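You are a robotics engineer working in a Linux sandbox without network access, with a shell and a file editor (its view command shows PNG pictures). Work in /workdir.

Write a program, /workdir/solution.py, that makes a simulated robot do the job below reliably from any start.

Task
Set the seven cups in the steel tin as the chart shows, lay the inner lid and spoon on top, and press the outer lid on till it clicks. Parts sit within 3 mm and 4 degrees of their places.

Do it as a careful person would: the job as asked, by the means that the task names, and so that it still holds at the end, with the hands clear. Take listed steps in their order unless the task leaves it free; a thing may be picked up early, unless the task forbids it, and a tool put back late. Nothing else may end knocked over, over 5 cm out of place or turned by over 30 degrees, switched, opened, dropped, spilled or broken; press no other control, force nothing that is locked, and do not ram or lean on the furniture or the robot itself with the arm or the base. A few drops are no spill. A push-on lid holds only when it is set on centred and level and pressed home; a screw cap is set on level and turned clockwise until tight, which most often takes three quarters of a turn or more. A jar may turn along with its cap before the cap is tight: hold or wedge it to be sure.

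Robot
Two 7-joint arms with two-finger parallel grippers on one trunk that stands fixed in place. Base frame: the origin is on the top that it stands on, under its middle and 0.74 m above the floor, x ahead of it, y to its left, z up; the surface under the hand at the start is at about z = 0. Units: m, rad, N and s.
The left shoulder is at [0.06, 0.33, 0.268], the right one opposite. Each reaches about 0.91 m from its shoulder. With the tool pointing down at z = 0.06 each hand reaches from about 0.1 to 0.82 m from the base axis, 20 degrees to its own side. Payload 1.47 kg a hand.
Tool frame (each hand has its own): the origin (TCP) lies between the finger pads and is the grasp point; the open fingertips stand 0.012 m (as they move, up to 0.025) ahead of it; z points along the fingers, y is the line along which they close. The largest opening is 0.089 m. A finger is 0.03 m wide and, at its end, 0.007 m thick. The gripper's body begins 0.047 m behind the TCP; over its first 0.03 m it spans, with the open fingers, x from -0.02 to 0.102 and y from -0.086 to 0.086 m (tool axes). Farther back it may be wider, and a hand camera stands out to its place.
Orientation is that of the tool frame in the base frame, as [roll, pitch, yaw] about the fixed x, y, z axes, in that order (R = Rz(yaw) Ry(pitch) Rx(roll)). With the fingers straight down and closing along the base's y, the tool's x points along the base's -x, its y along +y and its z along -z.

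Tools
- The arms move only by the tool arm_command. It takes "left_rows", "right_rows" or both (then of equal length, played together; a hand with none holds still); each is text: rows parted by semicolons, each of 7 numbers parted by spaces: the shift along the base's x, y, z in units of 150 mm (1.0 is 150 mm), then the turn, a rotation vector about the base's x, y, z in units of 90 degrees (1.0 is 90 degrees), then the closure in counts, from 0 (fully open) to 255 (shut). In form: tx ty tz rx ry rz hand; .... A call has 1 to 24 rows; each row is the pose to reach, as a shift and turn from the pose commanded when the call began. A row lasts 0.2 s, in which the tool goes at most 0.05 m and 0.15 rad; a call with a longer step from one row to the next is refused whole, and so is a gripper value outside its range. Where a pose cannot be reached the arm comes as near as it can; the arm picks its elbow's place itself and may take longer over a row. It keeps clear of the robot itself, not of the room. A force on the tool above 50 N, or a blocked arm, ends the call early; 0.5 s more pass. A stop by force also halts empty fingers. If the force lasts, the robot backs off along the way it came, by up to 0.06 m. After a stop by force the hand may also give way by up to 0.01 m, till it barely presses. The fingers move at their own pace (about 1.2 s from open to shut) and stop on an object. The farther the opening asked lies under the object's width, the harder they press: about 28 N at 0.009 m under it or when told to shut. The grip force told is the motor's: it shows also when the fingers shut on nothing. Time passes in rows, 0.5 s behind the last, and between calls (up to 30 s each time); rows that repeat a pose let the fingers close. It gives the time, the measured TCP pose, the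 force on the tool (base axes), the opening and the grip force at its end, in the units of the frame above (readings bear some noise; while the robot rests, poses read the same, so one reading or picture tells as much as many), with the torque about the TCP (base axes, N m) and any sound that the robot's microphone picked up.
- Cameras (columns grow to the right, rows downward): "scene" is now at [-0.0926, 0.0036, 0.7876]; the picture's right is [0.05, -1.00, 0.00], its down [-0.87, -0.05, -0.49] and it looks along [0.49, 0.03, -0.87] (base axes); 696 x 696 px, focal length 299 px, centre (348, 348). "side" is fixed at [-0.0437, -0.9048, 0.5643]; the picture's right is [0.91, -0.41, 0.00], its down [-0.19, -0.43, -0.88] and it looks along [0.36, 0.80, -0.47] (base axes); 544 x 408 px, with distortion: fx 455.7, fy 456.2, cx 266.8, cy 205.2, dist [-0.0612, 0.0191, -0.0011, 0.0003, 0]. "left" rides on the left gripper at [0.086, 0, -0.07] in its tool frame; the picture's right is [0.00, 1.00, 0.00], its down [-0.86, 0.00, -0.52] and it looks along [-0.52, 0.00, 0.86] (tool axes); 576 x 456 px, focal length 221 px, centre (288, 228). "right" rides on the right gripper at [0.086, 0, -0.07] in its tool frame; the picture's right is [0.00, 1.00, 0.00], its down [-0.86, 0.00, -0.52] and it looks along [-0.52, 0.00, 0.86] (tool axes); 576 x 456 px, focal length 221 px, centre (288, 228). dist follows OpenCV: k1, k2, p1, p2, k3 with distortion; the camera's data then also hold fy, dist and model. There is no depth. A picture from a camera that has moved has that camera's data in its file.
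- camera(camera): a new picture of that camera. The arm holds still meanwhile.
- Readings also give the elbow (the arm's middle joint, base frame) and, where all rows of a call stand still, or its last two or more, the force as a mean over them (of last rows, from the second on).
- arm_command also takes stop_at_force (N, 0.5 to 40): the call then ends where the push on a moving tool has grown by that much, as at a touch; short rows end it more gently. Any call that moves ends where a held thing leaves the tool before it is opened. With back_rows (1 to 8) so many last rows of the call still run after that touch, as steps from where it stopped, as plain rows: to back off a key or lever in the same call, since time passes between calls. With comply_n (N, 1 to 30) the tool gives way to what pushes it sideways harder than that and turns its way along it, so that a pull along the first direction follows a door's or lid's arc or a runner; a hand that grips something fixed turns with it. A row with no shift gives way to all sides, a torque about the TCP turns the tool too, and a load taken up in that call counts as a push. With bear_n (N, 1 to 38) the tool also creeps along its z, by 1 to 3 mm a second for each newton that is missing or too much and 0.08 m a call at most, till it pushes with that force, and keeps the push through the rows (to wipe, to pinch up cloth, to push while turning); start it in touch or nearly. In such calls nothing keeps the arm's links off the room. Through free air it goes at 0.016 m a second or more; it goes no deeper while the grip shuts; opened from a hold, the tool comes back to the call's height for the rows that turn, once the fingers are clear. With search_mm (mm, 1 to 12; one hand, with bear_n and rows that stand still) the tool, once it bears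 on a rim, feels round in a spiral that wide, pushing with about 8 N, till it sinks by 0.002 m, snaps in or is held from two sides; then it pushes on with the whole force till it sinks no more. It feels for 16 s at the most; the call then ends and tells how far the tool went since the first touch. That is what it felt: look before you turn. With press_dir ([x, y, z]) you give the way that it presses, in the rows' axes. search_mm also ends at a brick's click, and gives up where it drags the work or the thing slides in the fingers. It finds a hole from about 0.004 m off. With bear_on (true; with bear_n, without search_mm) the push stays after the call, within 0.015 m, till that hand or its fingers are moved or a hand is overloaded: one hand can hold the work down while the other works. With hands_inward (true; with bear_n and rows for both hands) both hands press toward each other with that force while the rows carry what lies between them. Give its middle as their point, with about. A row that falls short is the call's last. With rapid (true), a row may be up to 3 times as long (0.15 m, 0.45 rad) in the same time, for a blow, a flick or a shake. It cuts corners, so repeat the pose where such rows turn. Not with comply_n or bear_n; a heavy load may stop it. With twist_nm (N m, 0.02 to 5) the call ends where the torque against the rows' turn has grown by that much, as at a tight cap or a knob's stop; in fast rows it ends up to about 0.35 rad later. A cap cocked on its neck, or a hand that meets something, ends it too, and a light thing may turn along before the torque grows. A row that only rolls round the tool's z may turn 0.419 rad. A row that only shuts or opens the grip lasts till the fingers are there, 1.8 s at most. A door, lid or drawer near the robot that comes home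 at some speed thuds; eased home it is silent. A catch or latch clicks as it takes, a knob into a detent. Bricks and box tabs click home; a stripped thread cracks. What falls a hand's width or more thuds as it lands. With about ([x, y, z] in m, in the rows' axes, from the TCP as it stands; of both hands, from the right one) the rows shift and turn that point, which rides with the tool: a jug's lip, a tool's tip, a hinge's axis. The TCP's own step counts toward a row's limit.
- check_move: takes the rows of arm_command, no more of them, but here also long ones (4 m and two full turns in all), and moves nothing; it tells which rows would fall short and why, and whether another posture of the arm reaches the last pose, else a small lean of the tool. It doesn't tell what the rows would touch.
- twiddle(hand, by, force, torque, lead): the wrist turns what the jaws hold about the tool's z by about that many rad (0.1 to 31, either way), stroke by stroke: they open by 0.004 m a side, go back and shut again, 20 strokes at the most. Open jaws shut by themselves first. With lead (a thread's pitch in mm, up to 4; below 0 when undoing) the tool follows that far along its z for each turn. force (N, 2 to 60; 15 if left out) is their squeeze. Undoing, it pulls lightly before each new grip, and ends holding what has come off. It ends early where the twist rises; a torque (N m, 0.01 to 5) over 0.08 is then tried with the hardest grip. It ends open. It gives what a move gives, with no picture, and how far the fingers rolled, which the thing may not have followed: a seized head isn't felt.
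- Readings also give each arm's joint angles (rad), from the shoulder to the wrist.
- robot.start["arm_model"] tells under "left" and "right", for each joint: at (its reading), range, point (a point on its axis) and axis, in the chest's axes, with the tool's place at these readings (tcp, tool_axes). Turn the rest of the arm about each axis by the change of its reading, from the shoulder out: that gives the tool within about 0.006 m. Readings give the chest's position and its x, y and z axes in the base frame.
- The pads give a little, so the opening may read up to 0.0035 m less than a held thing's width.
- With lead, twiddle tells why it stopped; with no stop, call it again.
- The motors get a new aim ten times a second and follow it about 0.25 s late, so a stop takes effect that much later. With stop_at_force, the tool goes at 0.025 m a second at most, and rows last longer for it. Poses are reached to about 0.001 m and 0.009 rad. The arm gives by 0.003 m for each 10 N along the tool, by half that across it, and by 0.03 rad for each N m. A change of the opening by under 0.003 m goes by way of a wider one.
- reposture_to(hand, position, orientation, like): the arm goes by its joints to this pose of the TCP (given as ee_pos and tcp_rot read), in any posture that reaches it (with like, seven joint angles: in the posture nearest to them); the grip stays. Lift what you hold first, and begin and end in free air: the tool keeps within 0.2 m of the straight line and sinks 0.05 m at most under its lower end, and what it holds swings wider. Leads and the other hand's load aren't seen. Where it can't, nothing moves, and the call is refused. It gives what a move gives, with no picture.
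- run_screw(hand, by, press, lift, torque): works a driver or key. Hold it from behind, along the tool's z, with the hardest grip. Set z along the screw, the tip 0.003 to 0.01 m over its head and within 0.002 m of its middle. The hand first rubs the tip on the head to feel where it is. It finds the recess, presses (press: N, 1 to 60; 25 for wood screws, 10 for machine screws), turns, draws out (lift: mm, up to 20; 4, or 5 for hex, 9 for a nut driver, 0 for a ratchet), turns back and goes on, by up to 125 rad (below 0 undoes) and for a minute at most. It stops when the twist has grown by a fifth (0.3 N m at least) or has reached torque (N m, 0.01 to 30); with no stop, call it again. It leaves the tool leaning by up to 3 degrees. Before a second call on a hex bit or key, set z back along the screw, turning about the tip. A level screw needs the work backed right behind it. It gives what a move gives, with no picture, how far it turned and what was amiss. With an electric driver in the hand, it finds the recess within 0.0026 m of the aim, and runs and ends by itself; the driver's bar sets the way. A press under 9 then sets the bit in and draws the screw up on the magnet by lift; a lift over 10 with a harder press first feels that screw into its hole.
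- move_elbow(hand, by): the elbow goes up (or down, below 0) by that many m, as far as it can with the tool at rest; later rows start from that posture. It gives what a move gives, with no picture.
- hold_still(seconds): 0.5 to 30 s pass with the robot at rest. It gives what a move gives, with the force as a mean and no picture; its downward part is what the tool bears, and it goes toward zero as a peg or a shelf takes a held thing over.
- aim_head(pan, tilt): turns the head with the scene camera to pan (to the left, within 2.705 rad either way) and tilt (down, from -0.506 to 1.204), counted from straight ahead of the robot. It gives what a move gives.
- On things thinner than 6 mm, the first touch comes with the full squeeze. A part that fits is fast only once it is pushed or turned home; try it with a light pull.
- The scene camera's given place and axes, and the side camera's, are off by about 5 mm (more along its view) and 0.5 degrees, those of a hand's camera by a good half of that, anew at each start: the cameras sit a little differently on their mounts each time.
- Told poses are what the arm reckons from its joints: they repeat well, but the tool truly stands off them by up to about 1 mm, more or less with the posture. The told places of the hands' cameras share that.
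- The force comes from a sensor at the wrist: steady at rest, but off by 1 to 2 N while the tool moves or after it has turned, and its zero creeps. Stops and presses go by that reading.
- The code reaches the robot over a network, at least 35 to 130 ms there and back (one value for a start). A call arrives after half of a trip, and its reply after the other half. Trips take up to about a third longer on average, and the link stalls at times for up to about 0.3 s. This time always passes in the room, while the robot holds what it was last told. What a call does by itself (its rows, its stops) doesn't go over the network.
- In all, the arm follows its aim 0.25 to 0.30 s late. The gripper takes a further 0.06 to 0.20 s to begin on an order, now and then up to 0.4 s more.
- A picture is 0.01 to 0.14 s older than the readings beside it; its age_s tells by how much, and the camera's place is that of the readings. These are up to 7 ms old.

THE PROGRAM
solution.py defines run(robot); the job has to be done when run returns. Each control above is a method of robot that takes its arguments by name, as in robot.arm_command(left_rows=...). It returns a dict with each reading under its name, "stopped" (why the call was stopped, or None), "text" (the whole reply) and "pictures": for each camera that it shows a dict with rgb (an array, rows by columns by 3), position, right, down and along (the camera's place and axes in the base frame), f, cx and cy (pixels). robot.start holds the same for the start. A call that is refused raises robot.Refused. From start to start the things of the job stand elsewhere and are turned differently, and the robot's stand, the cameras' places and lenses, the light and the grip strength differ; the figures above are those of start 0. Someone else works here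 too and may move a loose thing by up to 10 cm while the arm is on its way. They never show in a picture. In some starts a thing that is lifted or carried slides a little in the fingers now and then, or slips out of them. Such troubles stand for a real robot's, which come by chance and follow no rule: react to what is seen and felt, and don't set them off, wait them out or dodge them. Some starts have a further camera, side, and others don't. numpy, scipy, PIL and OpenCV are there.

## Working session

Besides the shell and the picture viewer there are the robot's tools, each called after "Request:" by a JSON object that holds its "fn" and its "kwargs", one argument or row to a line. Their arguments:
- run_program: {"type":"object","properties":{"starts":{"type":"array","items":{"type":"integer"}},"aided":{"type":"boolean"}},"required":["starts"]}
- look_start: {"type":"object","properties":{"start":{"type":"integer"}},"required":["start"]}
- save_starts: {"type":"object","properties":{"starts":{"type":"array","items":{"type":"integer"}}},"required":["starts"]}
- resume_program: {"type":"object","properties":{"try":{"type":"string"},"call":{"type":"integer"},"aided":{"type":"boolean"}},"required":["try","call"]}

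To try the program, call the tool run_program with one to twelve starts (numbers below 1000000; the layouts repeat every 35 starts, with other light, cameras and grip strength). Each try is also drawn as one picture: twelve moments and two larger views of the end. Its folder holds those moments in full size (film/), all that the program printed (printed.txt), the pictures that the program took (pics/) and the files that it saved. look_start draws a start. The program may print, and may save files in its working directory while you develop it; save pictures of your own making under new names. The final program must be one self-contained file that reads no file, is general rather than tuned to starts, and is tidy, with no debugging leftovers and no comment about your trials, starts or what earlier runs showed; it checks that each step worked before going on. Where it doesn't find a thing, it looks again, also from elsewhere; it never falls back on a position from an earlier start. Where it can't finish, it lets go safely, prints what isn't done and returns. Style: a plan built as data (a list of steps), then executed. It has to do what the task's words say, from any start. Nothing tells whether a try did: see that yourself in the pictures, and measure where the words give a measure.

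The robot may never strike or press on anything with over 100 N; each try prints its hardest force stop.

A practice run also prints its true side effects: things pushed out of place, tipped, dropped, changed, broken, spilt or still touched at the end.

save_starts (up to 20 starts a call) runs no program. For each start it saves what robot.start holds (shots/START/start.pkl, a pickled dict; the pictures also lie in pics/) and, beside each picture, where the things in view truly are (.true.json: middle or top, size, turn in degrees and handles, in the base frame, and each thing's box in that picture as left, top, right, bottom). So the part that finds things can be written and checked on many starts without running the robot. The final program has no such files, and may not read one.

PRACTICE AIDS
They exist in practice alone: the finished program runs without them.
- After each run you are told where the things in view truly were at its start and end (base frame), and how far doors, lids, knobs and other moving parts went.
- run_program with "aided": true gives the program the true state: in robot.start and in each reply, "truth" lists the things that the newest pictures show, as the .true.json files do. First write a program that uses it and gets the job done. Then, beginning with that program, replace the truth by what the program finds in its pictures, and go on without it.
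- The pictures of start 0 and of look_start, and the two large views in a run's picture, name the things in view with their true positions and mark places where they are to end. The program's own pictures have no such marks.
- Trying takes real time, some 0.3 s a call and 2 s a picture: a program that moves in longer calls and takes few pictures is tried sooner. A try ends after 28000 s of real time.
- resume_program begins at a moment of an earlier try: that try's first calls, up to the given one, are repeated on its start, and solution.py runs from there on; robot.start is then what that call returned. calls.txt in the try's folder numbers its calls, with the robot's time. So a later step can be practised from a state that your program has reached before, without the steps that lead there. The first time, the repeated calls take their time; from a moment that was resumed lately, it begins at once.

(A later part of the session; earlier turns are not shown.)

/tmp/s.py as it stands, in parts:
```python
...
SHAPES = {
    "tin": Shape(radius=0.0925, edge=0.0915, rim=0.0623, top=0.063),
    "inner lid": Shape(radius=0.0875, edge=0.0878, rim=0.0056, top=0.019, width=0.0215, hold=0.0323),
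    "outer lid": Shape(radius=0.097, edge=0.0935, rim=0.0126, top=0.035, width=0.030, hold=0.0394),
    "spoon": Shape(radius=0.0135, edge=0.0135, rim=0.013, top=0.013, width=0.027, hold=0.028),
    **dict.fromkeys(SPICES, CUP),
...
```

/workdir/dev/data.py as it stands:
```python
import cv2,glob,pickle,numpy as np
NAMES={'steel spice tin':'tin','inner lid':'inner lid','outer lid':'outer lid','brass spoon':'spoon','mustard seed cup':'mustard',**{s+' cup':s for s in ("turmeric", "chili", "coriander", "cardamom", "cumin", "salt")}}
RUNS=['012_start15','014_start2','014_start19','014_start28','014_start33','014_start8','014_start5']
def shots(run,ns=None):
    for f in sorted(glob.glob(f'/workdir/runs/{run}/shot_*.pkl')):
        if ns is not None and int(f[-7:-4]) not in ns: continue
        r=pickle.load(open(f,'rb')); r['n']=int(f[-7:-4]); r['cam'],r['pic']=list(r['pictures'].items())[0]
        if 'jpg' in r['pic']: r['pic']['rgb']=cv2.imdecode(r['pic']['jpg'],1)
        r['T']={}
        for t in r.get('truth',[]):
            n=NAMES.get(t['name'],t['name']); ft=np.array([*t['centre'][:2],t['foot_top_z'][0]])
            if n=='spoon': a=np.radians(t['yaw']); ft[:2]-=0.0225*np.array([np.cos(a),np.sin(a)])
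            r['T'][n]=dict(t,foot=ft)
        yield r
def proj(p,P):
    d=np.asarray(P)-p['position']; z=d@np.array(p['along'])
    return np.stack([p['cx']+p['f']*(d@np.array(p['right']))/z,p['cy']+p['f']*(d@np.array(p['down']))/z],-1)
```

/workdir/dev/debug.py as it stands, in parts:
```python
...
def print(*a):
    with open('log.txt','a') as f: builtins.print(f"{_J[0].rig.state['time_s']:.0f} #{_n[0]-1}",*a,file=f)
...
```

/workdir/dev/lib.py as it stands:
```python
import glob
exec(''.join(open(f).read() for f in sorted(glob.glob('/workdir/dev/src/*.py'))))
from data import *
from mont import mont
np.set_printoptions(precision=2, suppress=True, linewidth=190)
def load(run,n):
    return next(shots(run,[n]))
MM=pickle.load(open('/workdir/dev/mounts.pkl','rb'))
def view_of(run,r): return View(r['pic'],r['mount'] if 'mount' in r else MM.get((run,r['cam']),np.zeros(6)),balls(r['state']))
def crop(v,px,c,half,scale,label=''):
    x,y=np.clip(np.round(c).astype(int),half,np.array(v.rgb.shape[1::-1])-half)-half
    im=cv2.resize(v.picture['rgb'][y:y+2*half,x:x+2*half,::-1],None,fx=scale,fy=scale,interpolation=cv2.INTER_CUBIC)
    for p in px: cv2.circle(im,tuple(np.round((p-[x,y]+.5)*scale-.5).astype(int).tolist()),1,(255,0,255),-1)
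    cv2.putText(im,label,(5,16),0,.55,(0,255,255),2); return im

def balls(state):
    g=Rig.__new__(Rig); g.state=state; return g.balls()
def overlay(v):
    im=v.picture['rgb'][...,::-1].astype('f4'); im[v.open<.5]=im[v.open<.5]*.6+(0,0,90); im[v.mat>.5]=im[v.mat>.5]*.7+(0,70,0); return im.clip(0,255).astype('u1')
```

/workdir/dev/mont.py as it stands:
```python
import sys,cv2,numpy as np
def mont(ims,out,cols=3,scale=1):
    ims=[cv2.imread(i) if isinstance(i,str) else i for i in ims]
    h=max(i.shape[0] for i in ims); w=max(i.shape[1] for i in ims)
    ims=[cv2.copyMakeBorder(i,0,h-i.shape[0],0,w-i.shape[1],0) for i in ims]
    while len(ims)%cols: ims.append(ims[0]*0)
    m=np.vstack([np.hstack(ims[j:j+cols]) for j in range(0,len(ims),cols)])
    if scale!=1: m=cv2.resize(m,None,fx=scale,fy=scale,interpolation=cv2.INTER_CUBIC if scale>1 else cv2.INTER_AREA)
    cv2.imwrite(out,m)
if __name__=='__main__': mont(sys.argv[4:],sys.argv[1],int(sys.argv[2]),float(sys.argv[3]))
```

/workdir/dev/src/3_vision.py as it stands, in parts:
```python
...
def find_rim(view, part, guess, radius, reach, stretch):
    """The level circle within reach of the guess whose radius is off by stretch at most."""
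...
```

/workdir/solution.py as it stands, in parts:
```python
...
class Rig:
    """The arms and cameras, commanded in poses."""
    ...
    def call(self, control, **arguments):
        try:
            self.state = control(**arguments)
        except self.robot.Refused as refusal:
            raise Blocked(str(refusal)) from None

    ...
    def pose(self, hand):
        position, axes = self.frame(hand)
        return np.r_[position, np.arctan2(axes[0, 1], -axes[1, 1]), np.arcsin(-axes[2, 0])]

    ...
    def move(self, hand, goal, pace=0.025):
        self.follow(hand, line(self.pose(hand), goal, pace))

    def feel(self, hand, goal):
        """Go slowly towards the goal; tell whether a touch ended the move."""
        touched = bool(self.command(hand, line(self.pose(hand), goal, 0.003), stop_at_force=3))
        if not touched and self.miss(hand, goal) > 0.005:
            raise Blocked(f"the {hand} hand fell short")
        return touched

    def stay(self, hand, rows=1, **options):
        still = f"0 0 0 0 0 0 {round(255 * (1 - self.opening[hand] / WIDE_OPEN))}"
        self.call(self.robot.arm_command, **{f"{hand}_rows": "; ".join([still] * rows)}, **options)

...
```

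View /workdir/view/a.png

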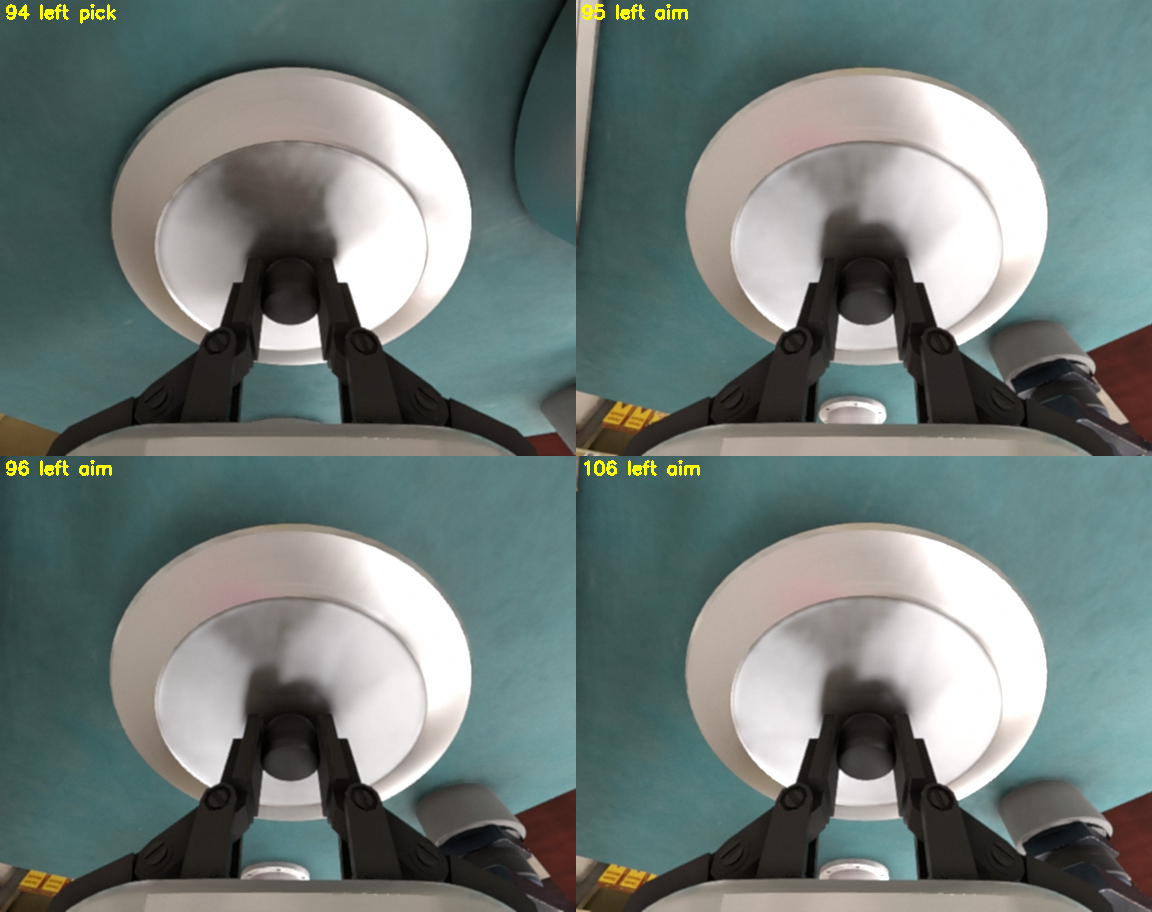

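```bash
cd /workdir/dev; cat > lid_eval.py <<'E'
from lib import *
import sys,os
part=sys.argv[1]; shape=SHAPES[part]
def frame(r):
    h=r['cam']; s=r['state']; return np.array(s[h+'_ee_pos']),Rotation.from_euler('xyz',s[h+'_tcp_rot']).as_matrix()
for d in sorted(glob.glob('/workdir/runs/02[678]*'))[int(sys.argv[2]):int(sys.argv[3])]:
    run=os.path.basename(d); g=None
    for f in sorted(glob.glob(d+'/shot_*.pkl')):
        r0=pickle.load(open(f,'rb'))
        if not r0['load'] or r0['load'][0]!=part or r0['where'] not in('pick','aim'): continue
        r=load(run,int(f[-7:-4])); v=view_of(run,r); p,A=frame(r)
        if part not in r['T']: continue
        T=r['T'][part]['foot']
        if r['where']=='pick':
            p0,A0=p,A; foot0=r['feet'][part]
            rim=find_rim(v,part,foot0+(0,0,shape.rim),shape.edge,.011,.001); g=(rim.middle-(0,0,shape.rim)-p)@A
            print(run,r['n'],'pre',(foot0-p)@A*1000,'grasp',g*1000,'r',round((rim.radius-shape.edge)*1000,2),'true',(T-p)@A*1000); continue
        if g is None: continue
        guess=p+A@g
        rim=find_rim(v,part,guess+(0,0,shape.rim),shape.edge,.011,.1*shape.edge)
        a=(rim.middle-(0,0,shape.rim)-p)@A; na=((v.position-rim.middle)*(1-shape.edge/rim.radius))@A
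        R=A0@A.T; v.position=p0+R@(v.position-p); v.axes=R@v.axes
        rim=find_rim(v,part,p0+A0@g+(0,0,shape.rim),shape.edge,.011,.1*shape.edge)
        b=(rim.middle-(0,0,shape.rim)-p0)@A0; nb=((v.position-rim.middle)*(1-shape.edge/rim.radius))@A0
        tilt=(A.T@[0,0,-1]-A0.T@[0,0,-1])[:2]
        print('    ',r['n'],'tilt',tilt*1000,'old',(a-g)*1000,na*1000,'rigid',(b-g)*1000,nb*1000,'true',((T-p)@A-g)*1000)
E
./py lid_eval.py "outer lid" 0 36 2>&1 | sed 's/  */ /g' | cut -c1-200
```

```text
026_start146 87 pre [ 0.04 0.5 39.7 ] grasp [ 0.16 0.67 39.7 ] r -0.15 true [ 0.51 0.22 39.7 ]
 88 tilt [3. 3.19] old [-0.38 -0.61 0. ] [ 0.04 0. -0.05] rigid [-0.17 -0.37 -0. ] [-0.03 -0. 0.03] true [-0.15 -0.87 0.2 ]
 89 tilt [-2. 10.19] old [ 0.08 -1.35 0.01] [ 0.3 0. -0.36] rigid [-0.49 -0.49 -0. ] [ 0.17 0. -0.2 ] true [-0.52 -0.44 0.9 ]
026_start147 92 pre [-0.14 0.77 39.2 ] grasp [-0.95 0.22 39.2 ] r -0.09 true [-0.09 -0.34 39.2 ]
 93 tilt [ 1. -0.] old [0.29 0.07 0. ] [ 0.07 -0. -0.07] rigid [0.43 0.07 0. ] [ 0.07 -0. -0.08] true [0.64 0.02 0.2 ]
 94 tilt [0. 1.] old [ 0.62 -0.22 0. ] [-0.13 0. 0.15] rigid [ 0.64 -0.14 0. ] [-0.12 0. 0.14] true [ 0.13 -0.36 0.1 ]
026_start148 88 pre [-0.31 0.26 39.7 ] grasp [-0.69 0.1 39.7 ] r 0.06 true [-0.37 0.13 39.7 ]
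 89 tilt [ 4. -3.19] old [1.72 1.49 0. ] [ 0.18 -0.01 -0.2 ] rigid [3.07 1.05 0.01] [ 0.65 -0.02 -0.74] true [ 4.03 -0.39 1.3 ]
 90 tilt [0. 4.] old [2.66 0.57 0.01] [ 0.36 -0.01 -0.41] rigid [2.81 0.96 0.01] [ 0.43 -0.01 -0.49] true [3.89 0.12 0.42]
026_start149 109 pre [ 0.11 -1.07 39.5 ] grasp [-0.72 -0.09 39.5 ] r 1.44 true [-0.41 -0.8 39.5 ]
 110 tilt [-10. -3.19] old [1.19 0.67 0.01] [ 1.28 0.02 -1.46] rigid [-0.16 0.34 0. ] [ 1.3 0.03 -1.47] true [ 0.07 -0.09 0.89]
 111 tilt [2. 0.81] old [-0.27 0.34 0. ] [ 1.13 0.02 -1.28] rigid [0.01 0.45 0. ] [ 1.12 0.02 -1.26] true [ 0.19 0.54 -0.8 ]
026_start150 84 pre [-0.39 -0.35 39.4 ] grasp [-0.84 0.47 39.4 ] r -0.06 true [-1.03 0.04 39.4 ]
 85 tilt [-2. 1.19] old [ 0.49 -0.36 0. ] [ 0.21 0. -0.23] rigid [-0.01 -0.19 0. ] [ 0.14 0. -0.15] true [ 0.1 -0.54 0.5 ]
 86 tilt [-2. 1.19] old [ 0.71 -0.35 0. ] [-0.06 -0. 0.06] rigid [ 0.28 -0.21 0. ] [-0.12 -0. 0.13] true [-0.18 -0.5 0.9 ]
026_start151 97 pre [ 0.4 -0.17 39.9 ] grasp [-0.21 0.17 39.9 ] r 0.84 true [ 1.65 1.38 39.89]
 98 tilt [-8. 1.] old [ 1.78 -0.86 0.01] [ 0.92 0. -1.05] rigid [ 0.2 -0.77 0. ] [ 0.8 -0. -0.89] true [1.05 0.22 0.2 ]
 99 tilt [-1. -4.] old [ 0.91 -0.15 -0. ] [ 0.99 -0.01 -1.11] rigid [ 0.5 -0.58 0. ] [ 0.88 0. -0.99] true [ 1.19 -0.24 -0.4 ]
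 100 tilt [-6. 0.] old [ 1.67 -0.79 0.01] [ 1. 0. -1.14] rigid [ 0.27 -0.8 0. ] [ 0.82 0. -0.92] true [1.53 0.07 0.4 ]
026_start152 82 pre [ 0.09 1.11 39. ] grasp [-0.3 -0.3 39. ] r 0.1 true [ 0.06 0.04 39. ]
 83 tilt [ 6. -1.] old [ 0.04 0.38 -0. ] [-0.07 0. 0.07] rigid [0.51 0.3 0. ] [-0.14 0. 0.16] true [0.22 0.7 0.6 ]
 84 tilt [0. 5.] old [0.7 0.04 0. ] [-0.25 0. 0.28] rigid [0.56 0.4 0. ] [-0.21 0. 0.24] true [0.47 0.19 1. ]
026_start153 85 pre [-0.45 0.39 39.7 ] grasp [-1.04 0.61 39.69] r 0.19 true [ 0.1 -0.73 39.7 ]
 86 tilt [7. 0.] old [ 0.07 0.4 -0. ] [ 0.19 -0.01 -0.23] rigid [1.1 0.26 0. ] [ 0.18 -0.01 -0.22] true [ 1.65 -0.97 1.21]
 87 tilt [ 3. -12.19] old [0.17 0.95 0.01] [ 0.02 -0. -0.03] rigid [0.67 0.05 0. ] [ 0.26 -0.01 -0.31] true [ 1.02 -1.85 0.7 ]
026_start154 98 pre [ 0.45 -0.08 39.3 ] grasp [ 0.28 -0.33 39.3 ] r -0.25 true [-0.36 0.26 39.3 ]
 99 tilt [ 2. -4.] old [-1.34 0.15 0.01] [ 0.38 0.01 -0.43] rigid [-1.23 -0.16 0. ] [ 0.33 0.01 -0.38] true [-0.42 0.52 0.4 ]
 100 tilt [-4. 3.19] old [-0.39 -0.6 0. ] [-0.2 -0.01 0.23] rigid [-0.72 -0.37 0. ] [-0.16 -0. 0.18] true [-0.96 0.42 0.3 ]
026_start155 90 pre [-0.29 0.44 39.6 ] grasp [-0.76 0.97 39.59] r 0.18 true [-0.13 -0.1 39.6 ]
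 91 tilt [ 6. -5.] old [-0.72 0.37 0. ] [ 0.42 0. -0.47] rigid [-0.3 -0.15 -0. ] [ 0.19 0. -0.21] true [ 0.43 -0.84 0.61]
 92 tilt [ 2. -11.19] old [0.22 1.01 0.01] [ 0.27 0. -0.3 ] rigid [ 0.01 -0.05 0. ] [ 0.07 0. -0.08] true [ 1.15 -1.57 1.71]
026_start156 88 pre [-0.02 0.76 39.4 ] grasp [-0.31 -0.28 39.4 ] r 0.05 true [ 0.47 0.85 39.4 ]
 89 tilt [-5. 1.19] old [ 1.34 -0.24 0. ] [ 0.37 -0.01 -0.42] rigid [ 0.3 -0.14 -0. ] [ 0.22 -0.01 -0.24] true [0.09 0.17 0.3 ]
 90 tilt [ 2. -4.] old [0.16 0.23 0. ] [ 0.45 -0.01 -0.5 ] rigid [ 0.29 -0.15 -0. ] [ 0.35 -0.01 -0.39] true [0.96 0.78 0.3 ]
026_start157 93 pre [ 0.25 -0.13 39.5 ] grasp [-0.48 0.29 39.5 ] r 0.06 true [ 0.21 -0.25 39.5 ]
 94 tilt [-2. 2.] old [ 0.64 -0.49 0. ] [ 0.02 -0. -0.02] rigid [ 0.27 -0.26 -0. ] [-0.02 0. 0.03] true [ 0.41 -0.06 0.8 ]
 95 tilt [-2. 2.] old [ 0.7 -0.11 0. ] [-0.17 0.01 0.2 ] rigid [ 0.33 0.11 -0. ] [-0.22 0.01 0.24] true [-0.23 -0.27 0.2 ]
027_start158 89 pre [ 0.01 0.15 39.3 ] grasp [-0.71 -0.47 39.3 ] r -0.03 true [ 0.09 -0.08 39.3 ]
 90 tilt [-0. 2.] old [-0.02 0.27 -0. ] [-0.21 -0. 0.24] rigid [-0.06 0.43 -0. ] [-0.21 -0. 0.24] true [ 0.55 0.18 -0.1 ]
 91 tilt [-2. 2.] old [-0.33 -0.05 -0. ] [-0.17 -0. 0.2 ] rigid [-0.57 0.11 -0. ] [-0.16 -0. 0.18] true [-0.31 0.15 0.5 ]
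027_start159 97 pre [-0.06 0.57 39.5 ] grasp [ 0.08 -0.26 39.5 ] r -0.19 true [ 1. 0.07 39.5 ]
027_start159 103 pre [-0.3 0.09 39. ] grasp [-0.39 -0.27 39. ] r 0.17 true [ 0.58 -0.24 39. ]
 104 tilt [10. -8.19] old [-0.76 0.96 0.01] [ 0.02 -0. -0.02] rigid [0.24 0.3 0. ] [-0.13 -0. 0.14] true [ 1.18 -0.01 2. ]
 105 tilt [-1. 2.] old [-0.49 0.05 -0. ] [ 0.13 0. -0.15] rigid [-0.62 0.2 -0. ] [ 0.16 0. -0.18] true [0.2 0.69 0.5 ]
027_start160 85 pre [-0.01 -1.05 39.1 ] grasp [-0.7 -0.24 39.1 ] r 0.19 true [-1.08 0. 39.1 ]
 86 tilt [ 3. -2.] old [ 5.17 0.06 -0.02] [ 0.24 0. -0.29] rigid [ 5.71 -0.14 -0. ] [ 0.3 0. -0.37] true [4.4 0.09 0.39]
 87 tilt [ 3. -2.] old [ 5.21 0.27 -0.01] [ 0.4 0. -0.48] rigid [5.75 0.07 0. ] [ 0.46 0. -0.56] true [ 4.81 -0.02 0.19]
 88 tilt [-2. 5.19] old [ 6.02 -0.5 0.01] [ 0.28 0. -0.34] rigid [ 5.78 -0.01 -0. ] [ 0.24 0. -0.28] true [ 4.88 -0.39 0.91]
027_start161 92 pre [ 0.52 -0.02 39.4 ] grasp [ 0.42 -1.23 39.39] r 0.14 true [ 1.73 0.27 39.4 ]
 93 tilt [2. 7.] old [-1.47 0.77 0.01] [ 0.7 -0.01 -0.81] rigid [-1.02 1.39 0.02] [ 0.77 -0.01 -0.91] true [1.08 1.22 0. ]
 94 tilt [-4. 10.19] old [-0.3 0.28 -0. ] [ 0.43 -0. -0.51] rigid [-0.49 1.11 0.01] [ 0.58 -0.01 -0.68] true [0.57 1.28 0.41]
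027_start162 88 pre [-0.36 -0.41 39.4 ] grasp [-0.67 -0.02 39.4 ] r 0.15 true [-0.78 0.4 39.4 ]
 89 tilt [0. 0.] old [0.31 0.34 0. ] [ 0.45 0. -0.5 ] rigid [0.28 0.33 0. ] [ 0.44 0. -0.49] true [0.29 0.27 0. ]
 90 tilt [-4. 7.19] old [ 0.85 -0.38 0. ] [ 0.44 0.01 -0.49] rigid [0.15 0.31 0. ] [ 0.43 0. -0.48] true [0.44 1.12 0.7 ]
027_start163 82 pre [-0.02 0.41 39.2 ] grasp [-0.05 0.01 39.2 ] r -0.03 true [ 0.46 0.06 39.2 ]
 83 tilt [-5. 8.19] old [ 1.12 -0.47 0.01] [-0.16 0. 0.18] rigid [ 0.43 0.21 -0. ] [-0.08 0. 0.09] true [1.49 0.11 0.8 ]
 84 tilt [0. 1.] old [ 0.38 0.05 -0. ] [-0.04 0. 0.05] rigid [ 0.42 0.13 -0. ] [-0.03 0. 0.04] true [ 0.87 -0.39 0.3 ]
027_start164 82 pre [ 0.15 -0.17 39. ] grasp [-0.16 -0.03 39. ] r 0.35 true [ 0.03 0.78 39. ]
 83 tilt [-1. -5.19] old [0.77 0.67 0. ] [-0.02 0. 0.02] rigid [ 0.6 0.22 -0. ] [ 0.02 -0. -0.02] true [0.47 0.53 1.4 ]
 84 tilt [-4. 2.] old [ 1.54 -0.31 0. ] [ 0.2 -0. -0.24] rigid [ 0.64 -0.1 -0. ] [ 0.04 -0. -0.05] true [-0.24 0.68 0.5 ]
027_start165 99 pre [-0.08 0.38 39.4 ] grasp [-0.25 0.15 39.4 ] r 0.01 true [ 0.76 -0.33 39.4 ]
 100 tilt [-2. -3.19] old [0.4 0.53 0. ] [ 0.32 0. -0.35] rigid [ 0.12 0.27 -0. ] [ 0.35 0. -0.39] true [ 1.04 -1.12 1. ]
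 101 tilt [-1. -3.19] old [0.64 0.13 0. ] [ 0.16 0. -0.18] rigid [ 0.52 -0.15 0. ] [ 0.2 0. -0.22] true [ 1.34 -0.8 1.3 ]
027_start166 85 pre [-0.31 -0.19 39.5 ] grasp [-0.5 -0.42 39.5 ] r 0.0 true [-0.25 -0.32 39.5 ]
 86 tilt [12. 8.19] old [-1.77 -1.06 0.01] [ 0.35 0.01 -0.39] rigid [-0.41 -0.38 -0. ] [ 0.17 0. -0.2 ] true [0.43 0.56 1.5 ]
 87 tilt [7. 1.] old [-0.86 -0.37 -0. ] [ 0.31 0.01 -0.35] rigid [-0.18 -0.3 -0. ] [ 0.19 0. -0.22] true [1.02 0.04 1.2 ]
027_start167 83 pre [-0.31 0.01 39.4 ] grasp [-0.51 -0.32 39.4 ] r -0.21 true [-0.21 -0.01 39.4 ]
 84 tilt [5. 2.] old [-0.61 0.56 0. ] [-0.06 -0. 0.06] rigid [-0.1 0.71 -0. ] [-0.15 -0. 0.17] true [-0.42 0.61 0.4 ]
 85 tilt [-4. -2.19] old [0.27 0.52 0. ] [-0.2 -0. 0.22] rigid [-0.21 0.37 -0. ] [-0.16 -0. 0.17] true [0.06 0.33 1. ]
027_start168 101 pre [-0.31 0.08 39.2 ] grasp [-0.58 -0.43 39.2 ] r -0.16 true [-1.08 0.02 39.2 ]
 102 tilt [ 2. -6.19] old [0.14 0.54 0. ] [ 0.05 -0. -0.05] rigid [0.41 0. 0. ] [ 0.05 -0. -0.05] true [0.52 0.04 0.3 ]
 103 tilt [ 4. -4.] old [-0.6 0.52 -0. ] [ 0.35 -0.01 -0.38] rigid [-0.15 0.17 -0. ] [ 0.31 -0.01 -0.34] true [ 0.18 -0.31 0.7 ]
027_start169 85 pre [ 0.17 -0.05 39.8 ] grasp [ 0.39 0.17 39.8 ] r -0.12 true [ 1.31 -0.57 39.81]
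 86 tilt [-5. -5.19] old [1.03 0.2 0.01] [-0.1 0. 0.11] rigid [ 0.17 -0.3 0. ] [-0.21 0. 0.24] true [ 0.67 -0.83 1.01]
 87 tilt [-5. -4.] old [0.77 0.63 0. ] [-0.1 0. 0.12] rigid [-0.11 0.21 -0. ] [-0.21 0. 0.24] true [ 0.68 -0.24 1.31]
028_start170 94 pre [-0.62 -0.15 39.3 ] grasp [-1.21 -0.1 39.3 ] r 0.11 true [-0.31 0.18 39.3 ]
 95 tilt [1. 4.] old [ 0.89 -0.17 -0. ] [ 0.26 0. -0.28] rigid [ 0.98 0.18 -0. ] [ 0.18 -0. -0.19] true [ 1.13 0.11 -0.3 ]
 96 tilt [-3. -8.19] old [1.43 1.14 0.01] [ 0.38 -0. -0.41] rigid [ 0.45 0.3 -0. ] [ 0.16 -0. -0.17] true [ 1.02 -0.59 0.59]
028_start170 103 pre [-0.11 0.2 39.4 ] grasp [-0.35 -0. 39.4 ] r -0.28 true [ 0.2 0.28 39.4 ]
 104 tilt [ 2. -3.] old [-0.22 0.31 0. ] [-0.16 0. 0.17] rigid [ 0.24 -0.04 -0. ] [-0.09 0. 0.09] true [0.11 0.07 0.5 ]
 105 tilt [-3. 3.19] old [ 1.02 -0.73 0. ] [-0.15 -0. 0.16] rigid [ 0.61 -0.41 -0. ] [-0.18 -0. 0.19] true [ 0.98 -0.24 0.7 ]
 106 tilt [-4. 3.19] old [ 0.28 -0.3 0. ] [ 0.33 0. -0.36] rigid [-0.23 -0. -0. ] [ 0.33 0. -0.36] true [ 0.64 -0.35 0.3 ]
028_start171 113 pre [-0.13 -0.12 39.6 ] grasp [ 0.19 -0.65 39.6 ] r -0.04 true [ 0.82 -1.01 39.6 ]
 114 tilt [ 0. -10.19] old [-0.06 1.49 0.01] [ 0.48 -0.01 -0.54] rigid [-0.47 0.53 0. ] [ 0.28 -0. -0.31] true [0.45 0.38 1.2 ]
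 115 tilt [-2. 2.] old [ 0.19 0.24 -0. ] [-0.08 0. 0.09] rigid [-0.04 0.41 -0. ] [-0.04 0. 0.05] true [-0.07 0.95 0.5 ]
028_start172 106 pre [-0.3 0.23 38.9 ] grasp [-0.2 -0.34 38.9 ] r -0.26 true [-0.45 -0.27 38.9 ]
 107 tilt [5. 0.] old [-0.67 -0.31 0. ] [-0.12 -0. 0.14] rigid [ 0. -0.37 -0. ] [-0.13 -0. 0.15] true [-0.32 0.49 0.9 ]
 108 tilt [-5. 3.19] old [ 0.83 -0.57 0.01] [-0.12 -0. 0.14] rigid [ 0.26 -0.31 0. ] [-0.1 -0. 0.12] true [-0.44 0.76 1. ]
028_start173 95 pre [ 0.38 0.42 39. ] grasp [ 0.3 0.05 39. ] r -0.02 true [ 0.12 -0.44 39. ]
 96 tilt [-0. 0.] old [0.54 0.32 0. ] [ 0.15 0. -0.18] rigid [ 0.64 0.32 -0. ] [ 0.2 0. -0.24] true [-0.24 0.39 0.3 ]
 97 tilt [5. 7.19] old [-0.53 -0.68 0.01] [-0.01 -0. 0.01] rigid [ 0.32 0.02 -0. ] [ 0.06 0. -0.07] true [-0.46 -0.47 0.8 ]
028_start175 81 pre [ 0.51 0.45 39.5 ] grasp [ 0.28 -0.36 39.5 ] r -1.63 true [ 1.08 -1.06 39.5 ]
 82 tilt [-4. 2.] old [2.63 0.81 0. ] [-3.55 -0.06 4.15] rigid [ 2.27 0.94 -0. ] [-3.5 -0.06 4.07] true [-0.31 -0.12 4.6 ]
 83 tilt [-4. 2.] old [2.19 0.82 0. ] [-3.41 -0.06 3.98] rigid [ 1.81 0.93 -0. ] [-3.36 -0.05 3.9 ] true [-0.66 -0.15 4.7 ]
028_start176 100 pre [ 0.01 -0.79 38.9 ] grasp [-0.25 0.11 38.9 ] r 0.22 true [ 0.76 -0.88 38.9 ]
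 101 tilt [ 4. -1.19] old [ 0.07 0.34 -0. ] [ 0.33 0. -0.37] rigid [0.95 0.19 0. ] [ 0.46 0.01 -0.52] true [ 1.43 -0.33 1. ]
 102 tilt [ 4. -1.19] old [-0.07 0.23 -0. ] [ 0.11 0. -0.13] rigid [0.9 0.07 0. ] [ 0.28 0. -0.32] true [ 0.83 -0.03 0.2 ]
028_start178 97 pre [ 3.45 -0.42 40.94] grasp [ 3.16 -0.29 40.99] r -0.08 true [ 3.64 -0.01 40.91]
028_start178 102 pre [-0.09 -0.57 39.4 ] grasp [-0.62 -0.19 39.4 ] r -0.13 true [ 0.48 -0.6 39.4 ]
 103 tilt [-5. 7.19] old [ 0.71 -0.32 0.01] [ 0.35 -0.01 -0.39] rigid [-0.15 0.46 0. ] [ 0.29 -0.01 -0.32] true [ 0.77 -0.11 1.1 ]
 104 tilt [ 0. -0.] old [-0.11 0.28 0. ] [ 0.08 -0. -0.09] rigid [-0.14 0.27 0. ] [ 0.1 -0. -0.11] true [ 0.47 -0.39 0.2 ]
028_start179 85 pre [-0.4 0.01 38.8 ] grasp [-0.7 0.18 38.8 ] r 0.23 true [ 0.78 0.61 38.8 ]
 86 tilt [ 6. -5.] old [-0.35 0.76 0. ] [ 0.08 0. -0.09] rigid [ 0.51 0.26 -0. ] [ 0.06 0. -0.07] true [ 1.64 -0.19 0.6 ]
 87 tilt [-3. -9.19] old [0.46 1.25 0.01] [-0.1 -0. 0.12] rigid [ 0.13 0.47 -0. ] [-0. -0. 0.] true [ 1.6 -0.11 1.01]
028_start183 93 pre [-0.07 -0.08 39.5 ] grasp [ 0.05 0.24 39.5 ] r -0.16 true [ 0.27 -0.57 39.5 ]
 94 tilt [ 1. -5.19] old [-0.15 0.42 0. ] [-0.15 -0. 0.17] rigid [ 0.33 -0.13 0. ] [ 0.01 0. -0.01] true [ 0.06 -0.85 0.5 ]
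 95 tilt [-0. -7.19] old [0. 0.5 0. ] [-0.2 -0. 0.24] rigid [ 0.26 -0.2 0. ] [-0.05 -0. 0.06] true [-0.02 -0.84 0.8 ]
```

```bash
cd /workdir/runs; for d in 021* 022* 023* 024* 025*; do echo == $d; cat $d/printed.txt | cut -c1-260 | head -20; done
```

```text
== 021_start146
time_s: 407.6
left_ee_pos: [0.2231, -0.2492, 0.0632]
left_tcp_rot: [3.14, 0.002, -3.136]
left_wrist_force: [-0.2, -0.2, 0.1]
left_mean force: [-0.18, -0.16, 0.01]
left_wrist_torque: [0.03, -0.05, 0.0]
left_gripper_width: 0.065
left_gripper_force: 0.1
left_joint angles: [0.52, 0.995, 1.079, 1.583, -0.941, 1.157, -1.318]
left_elbow: [0.2621, 0.1611, 0.4069]
right_ee_pos: [-0.0811, -0.6392, 0.2204]
right_tcp_rot: [3.138, 0.003, -1.997]
right_wrist_force: [0.0, -0.5, -0.2]
right_mean force: [0.17, -0.3, -0.27]
right_wrist_torque: [0.07, 0.0, 0.01]
right_gripper_width: 0.0642
right_gripper_force: 0.0
right_joint angles: [-1.929, -0.435, -0.061, 2.48, -0.031, 1.098, 0.028]
right_elbow: [0.0829, -0.2578, 0.5561]
left joints allow a turn about the tool's z of: [1.745, -5.236]
== 022_start146
now [0.0829, -0.2578, 0.5561] ['left hand would fall short: row 2, 3, 4, 5, 6 (row 2: the arm would meet the other arm; sh', 'left hand would fall short: row 2, 3, 4, 5, 6, 7, 8, 9, 10, 11, 12, 13 (row 2: the arm wou']
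(0.4, -2, 0.22) [0.0601, -0.317, 0.5651] ['every row is in reach', 'left hand would fall short: row 13 (row 13: the arm would meet the other arm; short by 0.0']
(0.46, -2, 0.22) [0.0399, -0.372, 0.5619] ['every row is in reach', 'every row is in reach']
(0.52, -2, 0.22) [0.0233, -0.4241, 0.5481] ['every row is in reach', 'every row is in reach']
(0.46, -1.5, 0.22) [0.0641, -0.3739, 0.5619] ['every row is in reach', 'every row is in reach']
== 023_start140
[ 205.9  -63.   104.2 1051.    12. ] (array([ 0.,  1., 50.]), 1, array([206., -64.,  32.]))
(0, 0) True [  0.5  -0.3 -10.4] [0.4, 0.5, 0.0] [-0.08, -0.01, 0.01] None (array([ 0.,  0., 40.]), 0, array([206., -64.,  32.]))
(1, 0) True [ 0.7 -0.4 -8.8] [-0.2, -0.6, -1.7] [0.03, 0.04, 0.02] None (array([ 0.,  0., 42.]), 0, array([206., -64.,  32.]))
(-1, 0) True [-0.5  0.2 -4.7] [0.1, 0.1, -1.3] [-0.02, 0.0, -0.01] None (array([-1.,  1., 46.]), 1, array([206., -64.,  32.]))
(0, 1) True [ 0.5  0.4 -7.8] [-0.2, -0.3, -0.2] [0.04, -0.03, 0.0] None (array([ 0.,  1., 43.]), 2, array([206., -64.,  32.]))
(0, -1) True [  0.2  -0.4 -10.1] [0.1, 0.0, -1.7] [0.09, -0.02, 0.01] None (array([ 0.,  0., 40.]), 0, array([206., -64.,  32.]))
(2, 0) True [ 1.6  0.3 -4.9] [0.0, 0.2, -1.8] [-0.02, 0.0, 0.0] None (array([ 1.,  1., 46.]), 2, array([206., -64.,  32.]))
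(-2, 0) True [-1.7 -0.1 -1.6] [-0.1, -0.1, -1.4] [0.0, -0.02, 0.0] None (array([-2.,  1., 49.]), 0, array([206., -64.,  32.]))
(0, 2) True [ 0.7  1.8 -4.3] [0.9, -0.1, -1.8] [0.0, 0.06, -0.01] None (array([ 0.,  2., 47.]), 3, array([206., -64.,  32.]))
(0, -2) True [ 0.4 -1.7 -8.2] [0.3, 0.8, -1.8] [0.01, 0.02, 0.0] None (array([ 0.,  0., 43.]), 0, array([206., -65.,  32.]))
(3, 0) True [ 2.9  0.2 -4.7] [-0.3, -0.1, -1.4] [0.02, -0.03, 0.0] None (array([ 2.,  2., 46.]), 3, array([206., -65.,  32.]))
(-3, 0) True [-3.1  0.1 -2. ] [0.0, -0.2, -1.4] [0.01, -0.01, 0.0] None (array([-3.,  2., 49.]), 0, array([206., -65.,  32.]))
(0, 3) True [ 0.   3.5 -3.3] [-0.3, 0.0, -1.6] [-0.01, -0.04, 0.0] None (array([ 0.,  5., 48.]), 2, array([206., -65.,  32.]))
(0, -3) True [-0.2 -2.4 -9.3] [0.5, 1.9, -2.1] [-0.03, 0.03, 0.01] None (array([ 0., -1., 42.]), 0, array([206., -65.,  32.]))
(5, 0) True [ 5.9  0.2 -2.6] [-0.1, 0.0, -1.3] [0.02, 0.0, 0.01] None (array([ 6.,  4., 49.]), 1, array([206., -67.,  32.]))
(0, 5) True [ 0.2  5.3 -2.7] [-0.2, 0.2, -1.3] [-0.04, -0.04, 0.0] None (array([ 0.,  9., 49.]), 1, array([206., -67.,  32.]))
(3, 0.01) True [ 2.1  0.1 -5.7] [0.0, -0.1, -1.4] [0.01, 0.0, 0.0] None (array([ 2.,  4., 46.]), 3, array([206., -67.,  32.]))
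{'rows': 8, 'bear_n': 30} [ 2.7  1.3 -6.6] [-8.3, -9.8, 30.1] [-0.33, 0.32, -0.03] None None  (array([ 2.,  4., 46.]), 4, array([206., -66.,  31.]))
{'rows': 8, 'bear_n': 30, 'search_mm': 4} [ -0.4  -4.  -12.5] [-0.3, -0.2, 0.8] [-0.11, 0.09, 0.0] snap stopped in row 8 (right hand): it sank and bears again, or is held from two sides; the commanded pose is now the measured one  (array([ 0.,  0., 39.]), 0, a
== 024_start140
[ 205.9  -63.   104.2 1051.    12. ] (array([ 0.,  1., 50.]), 1, array([206., -64.,  32.]))
(0, 1.2) True [ 0.8  0.8 -6.8] [-0.2, 0.4, -1.8] [-0.06, -0.01, 0.0] None (array([ 0.,  2., 44.]), 3, array([206., -64.,  32.]))
{'rows': 8, 'bear_n': 30, 'search_mm': 4} [ -0.6  -0.8 -11.9] [-2.3, -1.0, -3.2] [-0.15, -0.16, 0.0] snap stopped in row 8 (right hand): it sank and bears again, or is held from two sides; the commanded pose is now the measured one  (array([ 0.,  0., 39.]), 0,
== 025_start140
[ 205.9  -63.   104.2 1051.    12. ] (array([ 0.,  1., 50.]), 1, array([206., -64.,  32.]))
(-2.5, 0) True [-2.5 -0.1 -2.8] [-0.1, 0.2, -1.8] [-0.04, -0.02, 0.0] None (array([-2.,  1., 48.]), 1, array([206., -64.,  32.]))
{'rows': 8, 'bear_n': 30, 'search_mm': 4} [  0.   -0.6 -13. ] [-1.2, 0.0, 1.1] [-0.08, -0.14, 0.03] snap stopped in row 8 (right hand): it sank and bears again, or is held from two sides; the commanded pose is now the measured one  (array([ 0.,  0., 39.]), 0, 
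```

```bash
cd /workdir/runs; awk '$2>675 && $2<735' 028_start170/calls.txt; cat 028_start170/printed.txt | head; ls 028_start170 | grep -v shot_; ls 028_start170/film
```

```text
509 675.7 s arm_command
510 676.7 s hold_still
511 676.8 s camera
512 678.0 s arm_command
513 679.6 s arm_command
514 679.7 s check_move
515 681.7 s arm_command
516 682.7 s hold_still
517 682.8 s camera
518 683.7 s arm_command
519 685.3 s arm_command
520 686.4 s hold_still
521 686.4 s camera
522 687.4 s arm_command
523 688.8 s arm_command
524 706.1 s arm_command
525 722.9 s arm_command
526 724.0 s arm_command
527 724.1 s check_move
528 724.2 s check_move
529 726.4 s arm_command
530 727.3 s arm_command
531 731.9 s arm_command
532 732.7 s arm_command
533 734.1 s arm_command
calls.txt
film
film.png
log.txt
pics
printed.txt
solution.py
00_0s.png
01_34s.png
02_67s.png
03_95s.png
04_133s.png
05_194s.png
06_273s.png
07_369s.png
08_507s.png
09_596s.png
10_706s.png
11_790s.png
```

```bash
cd /workdir/dev; cat > x_lid2.py <<'E'

def _t(robot,h):
    T={t['name']:t for t in robot.camera(camera=h)['truth']}
    a,b=T['outer lid'],T.get('steel spice tin'); return np.round(np.array(a['centre'])*1000),a['tilt'],b and np.round(np.array(b['centre'])*1000)
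def run(robot):
    rig=Rig(robot); np.set_printoptions(precision=1,suppress=True); h='left'
    rig.opening[h]=0; p=rig.pose(h); print(p*1000,_t(robot,h))
    def show(tag): print(tag,(rig.pose(h)-p)[:3]*1000,np.array(rig.state[h+'_tcp_rot'])*1000,rig.state[h+'_wrist_force'],rig.state.get(h+'_mean force'),rig.state[h+'_wrist_torque'],rig.state.get('heard'),rig.state['stopped'],_t(robot,h))
    show('start')
    rig.stay(h,rows=4,bear_n=5,bear_on=True); show('bear5')
    rig.call(robot.hold_still,seconds=0.5); show('still')
    rig.stay(h,rows=4,bear_n=10,bear_on=True); show('bear10')
    rig.call(robot.hold_still,seconds=0.5); show('still')
    rig.move(h,p+[0,0,.006,0,0],.003); show('up')
    print(rig.feel(h,p-[0,0,.012,0,0])); show('feel')
    rig.stay(h,rows=8,bear_n=30,search_mm=4); show('search'); print(rig.state['text'][-900:])
E
cat src/*.py x_lid2.py > ../solution.py
```

```text
(no output)
```

Request:
{"fn": "resume_program", "kwargs": {
  "try": "028_start170",
  "call": 523,
  "aided": true
}}

```text
start 170: the program ran to its end; ended at 714 s after 16 calls; force stops 0; side effects: dabba lid is still touched; picture: runs/029_start170/film.png
truly, at the start (base frame, m): steel spice tin middle [0.305, -0.031, 0.032], turned -88.0 degrees; turmeric cup middle [0.147, -0.454, 0.018], turned 96.0 degrees; chili cup middle [0.257, -0.279, 0.018], turned -145.0 degrees; coriander cup middle [0.113, -0.081, 0.018], turned -49.0 degrees; mustard seed cup middle [0.431, -0.219, 0.018], turned 80.0 degrees; cardamom cup middle [0.084, -0.2, 0.018], turned -80.0 degrees; cumin cup middle [0.342, -0.397, 0.018], turned -33.0 degrees; salt cup middle [0.463, -0.383, 0.018], turned 84.0 degrees; inner lid middle [0.233, 0.421, 0.01], turned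 -74.0 degrees; brass spoon middle [0.413, 0.331, 0.007], turned 90.0 degrees; outer lid middle [0.307, 0.179, 0.018], turned -89.0 degrees; leaflet middle [0.609, 0.055, 0.133], turned -90.0 degrees; spice chart middle [0.612, -0.34, 0.133], turned -90.0 degrees; steelware carton middle [0.63, 0.445, 0.08], turned -88.0 degrees
truly, at the end (base frame, m): steel spice tin middle [0.305, -0.029, 0.032], turned -86.0 degrees; turmeric cup middle [0.305, -0.029, 0.022], turned 30.0 degrees; chili cup middle [0.366, -0.026, 0.022], turned -113.0 degrees; coriander cup middle [0.338, -0.08, 0.022], turned 59.0 degrees; mustard seed cup middle [0.278, -0.081, 0.022], turned 127.0 degrees; cardamom cup middle [0.245, -0.032, 0.022], turned -169.0 degrees; cumin cup middle [0.275, 0.022, 0.022], turned 104.0 degrees; salt cup middle [0.335, 0.024, 0.022], turned 173.0 degrees; inner lid middle [0.307, -0.029, 0.05], turned -79.0 degrees; brass spoon middle [0.258, -0.031, 0.05], turned -88.0 degrees; outer lid middle [0.305, -0.029, 0.072], turned -113.0 degrees; leaflet middle [0.609, 0.055, 0.133], turned -90.0 degrees; spice chart middle [0.612, -0.34, 0.133], turned -90.0 degrees
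3.] [-0.5, -0.8, -2.3] None [-0.08, -0.05, 0.0] None stopped in row 4 (left hand): the force on the tool changed by as much as was asked; the commanded pose now lies on the row's line, as far along as the tool got (array([305., -30.,  77.]), 1, array([305., -31.,  32.]))
bear5 [ 0.4 -0.1 -4.9] [-3140.     0.  -913.] [-1.5, -2.0, 1.7] [-1.36, -1.65, 0.62] [-0.1, -0.03, 0.0] None None (array([305., -30.,  72.]), 0, array([305., -30.,  32.]))
still [ 0.5 -0.1 -4.9] [-3140.    -2.  -913.] [-2.5, -0.1, 6.4] [-1.96, -1.09, 3.51] [-0.03, 0.04, -0.02] None None (array([305., -30.,  72.]), 0, array([305., -30.,  32.]))
bear10 [ 0.6 -0.3 -5. ] [-3138.     0.  -915.] [-2.9, 0.9, 7.9] [-3.01, 0.94, 8.02] [-0.08, 0.05, -0.02] None None (array([305., -30.,  72.]), 0, array([305., -30.,  32.]))
still [ 0.7 -0.4 -5. ] [-3138.    -2.  -915.] [-3.0, 0.6, 7.6] [-2.85, 0.68, 7.69] [-0.04, 0.01, -0.04] None None (array([305., -30.,  72.]), 0, array([305., -30.,  32.]))
up [-0.1  1.8  2.2] [-3138.     0.  -913.] [0.0, 0.2, -1.8] None [-0.05, -0.02, -0.01] None None (array([305., -28.,  79.]), 0, array([305., -29.,  32.]))
True
feel [ 0.2  0.9 -4.2] [3135.    2. -912.] [0.0, -0.6, -1.0] None [0.11, -0.03, 0.0] None stopped in row 4 (left hand): the force on the tool changed by as much as was asked; the commanded pose now lies on the row's line, as far along as the tool got (array([305., -29.,  72.]), 0, array([305., -29.,  32.]))
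search [ 0.5  0.7 -5.4] [3138.    0. -918.] [-0.2, 2.0, 7.2] [-0.51, 0.74, 6.6] [0.06, 0.06, -0.02] None None (array([305., -29.,  72.]), 0, array([305., -29.,  32.]))
8]
left_wrist_force: [-0.2, 2.0, 7.2]
left_mean force: [-0.51, 0.74, 6.6]
left_wrist_torque: [0.06, 0.06, -0.02]
left_gripper_width: 0.0297
left_gripper_force: 22.4
left_joint angles: [-0.047, 0.192, 1.019, 2.346, -0.246, 0.709, 0.234]
left_elbow: [0.1448, 0.2891, 0.5499]
right_ee_pos: [-0.1325, -0.7494, 0.2401]
right_tcp_rot: [3.14, 0.002, -1.995]
right_wrist_force: [0.1, 0.0, -0.2]
right_mean force: [0.22, 0.12, 0.05]
right_wrist_torque: [0.0, 0.02, 0.0]
right_gripper_width: 0.0285
right_gripper_force: 0.1
right_joint angles: [-1.621, -0.037, -0.374, 2.044, -0.016, 1.133, 0.007]
right_elbow: [0.039, -0.3671, 0.5629]
left joints allow a turn about the tool's z of: [3.84, -2.967]
the left tool went since the first touch: [0.0005, 0.0001, -0.0006]
chest position: [-0.0002, 0.0001, 0.2678]
chest axes: [[1.0, 0.0, 0.0001], [0.0, 1.0, 0.0], [-0.0001, 0.0, 1.0]]
head pan, tilt: [0.021, 1.126]
```

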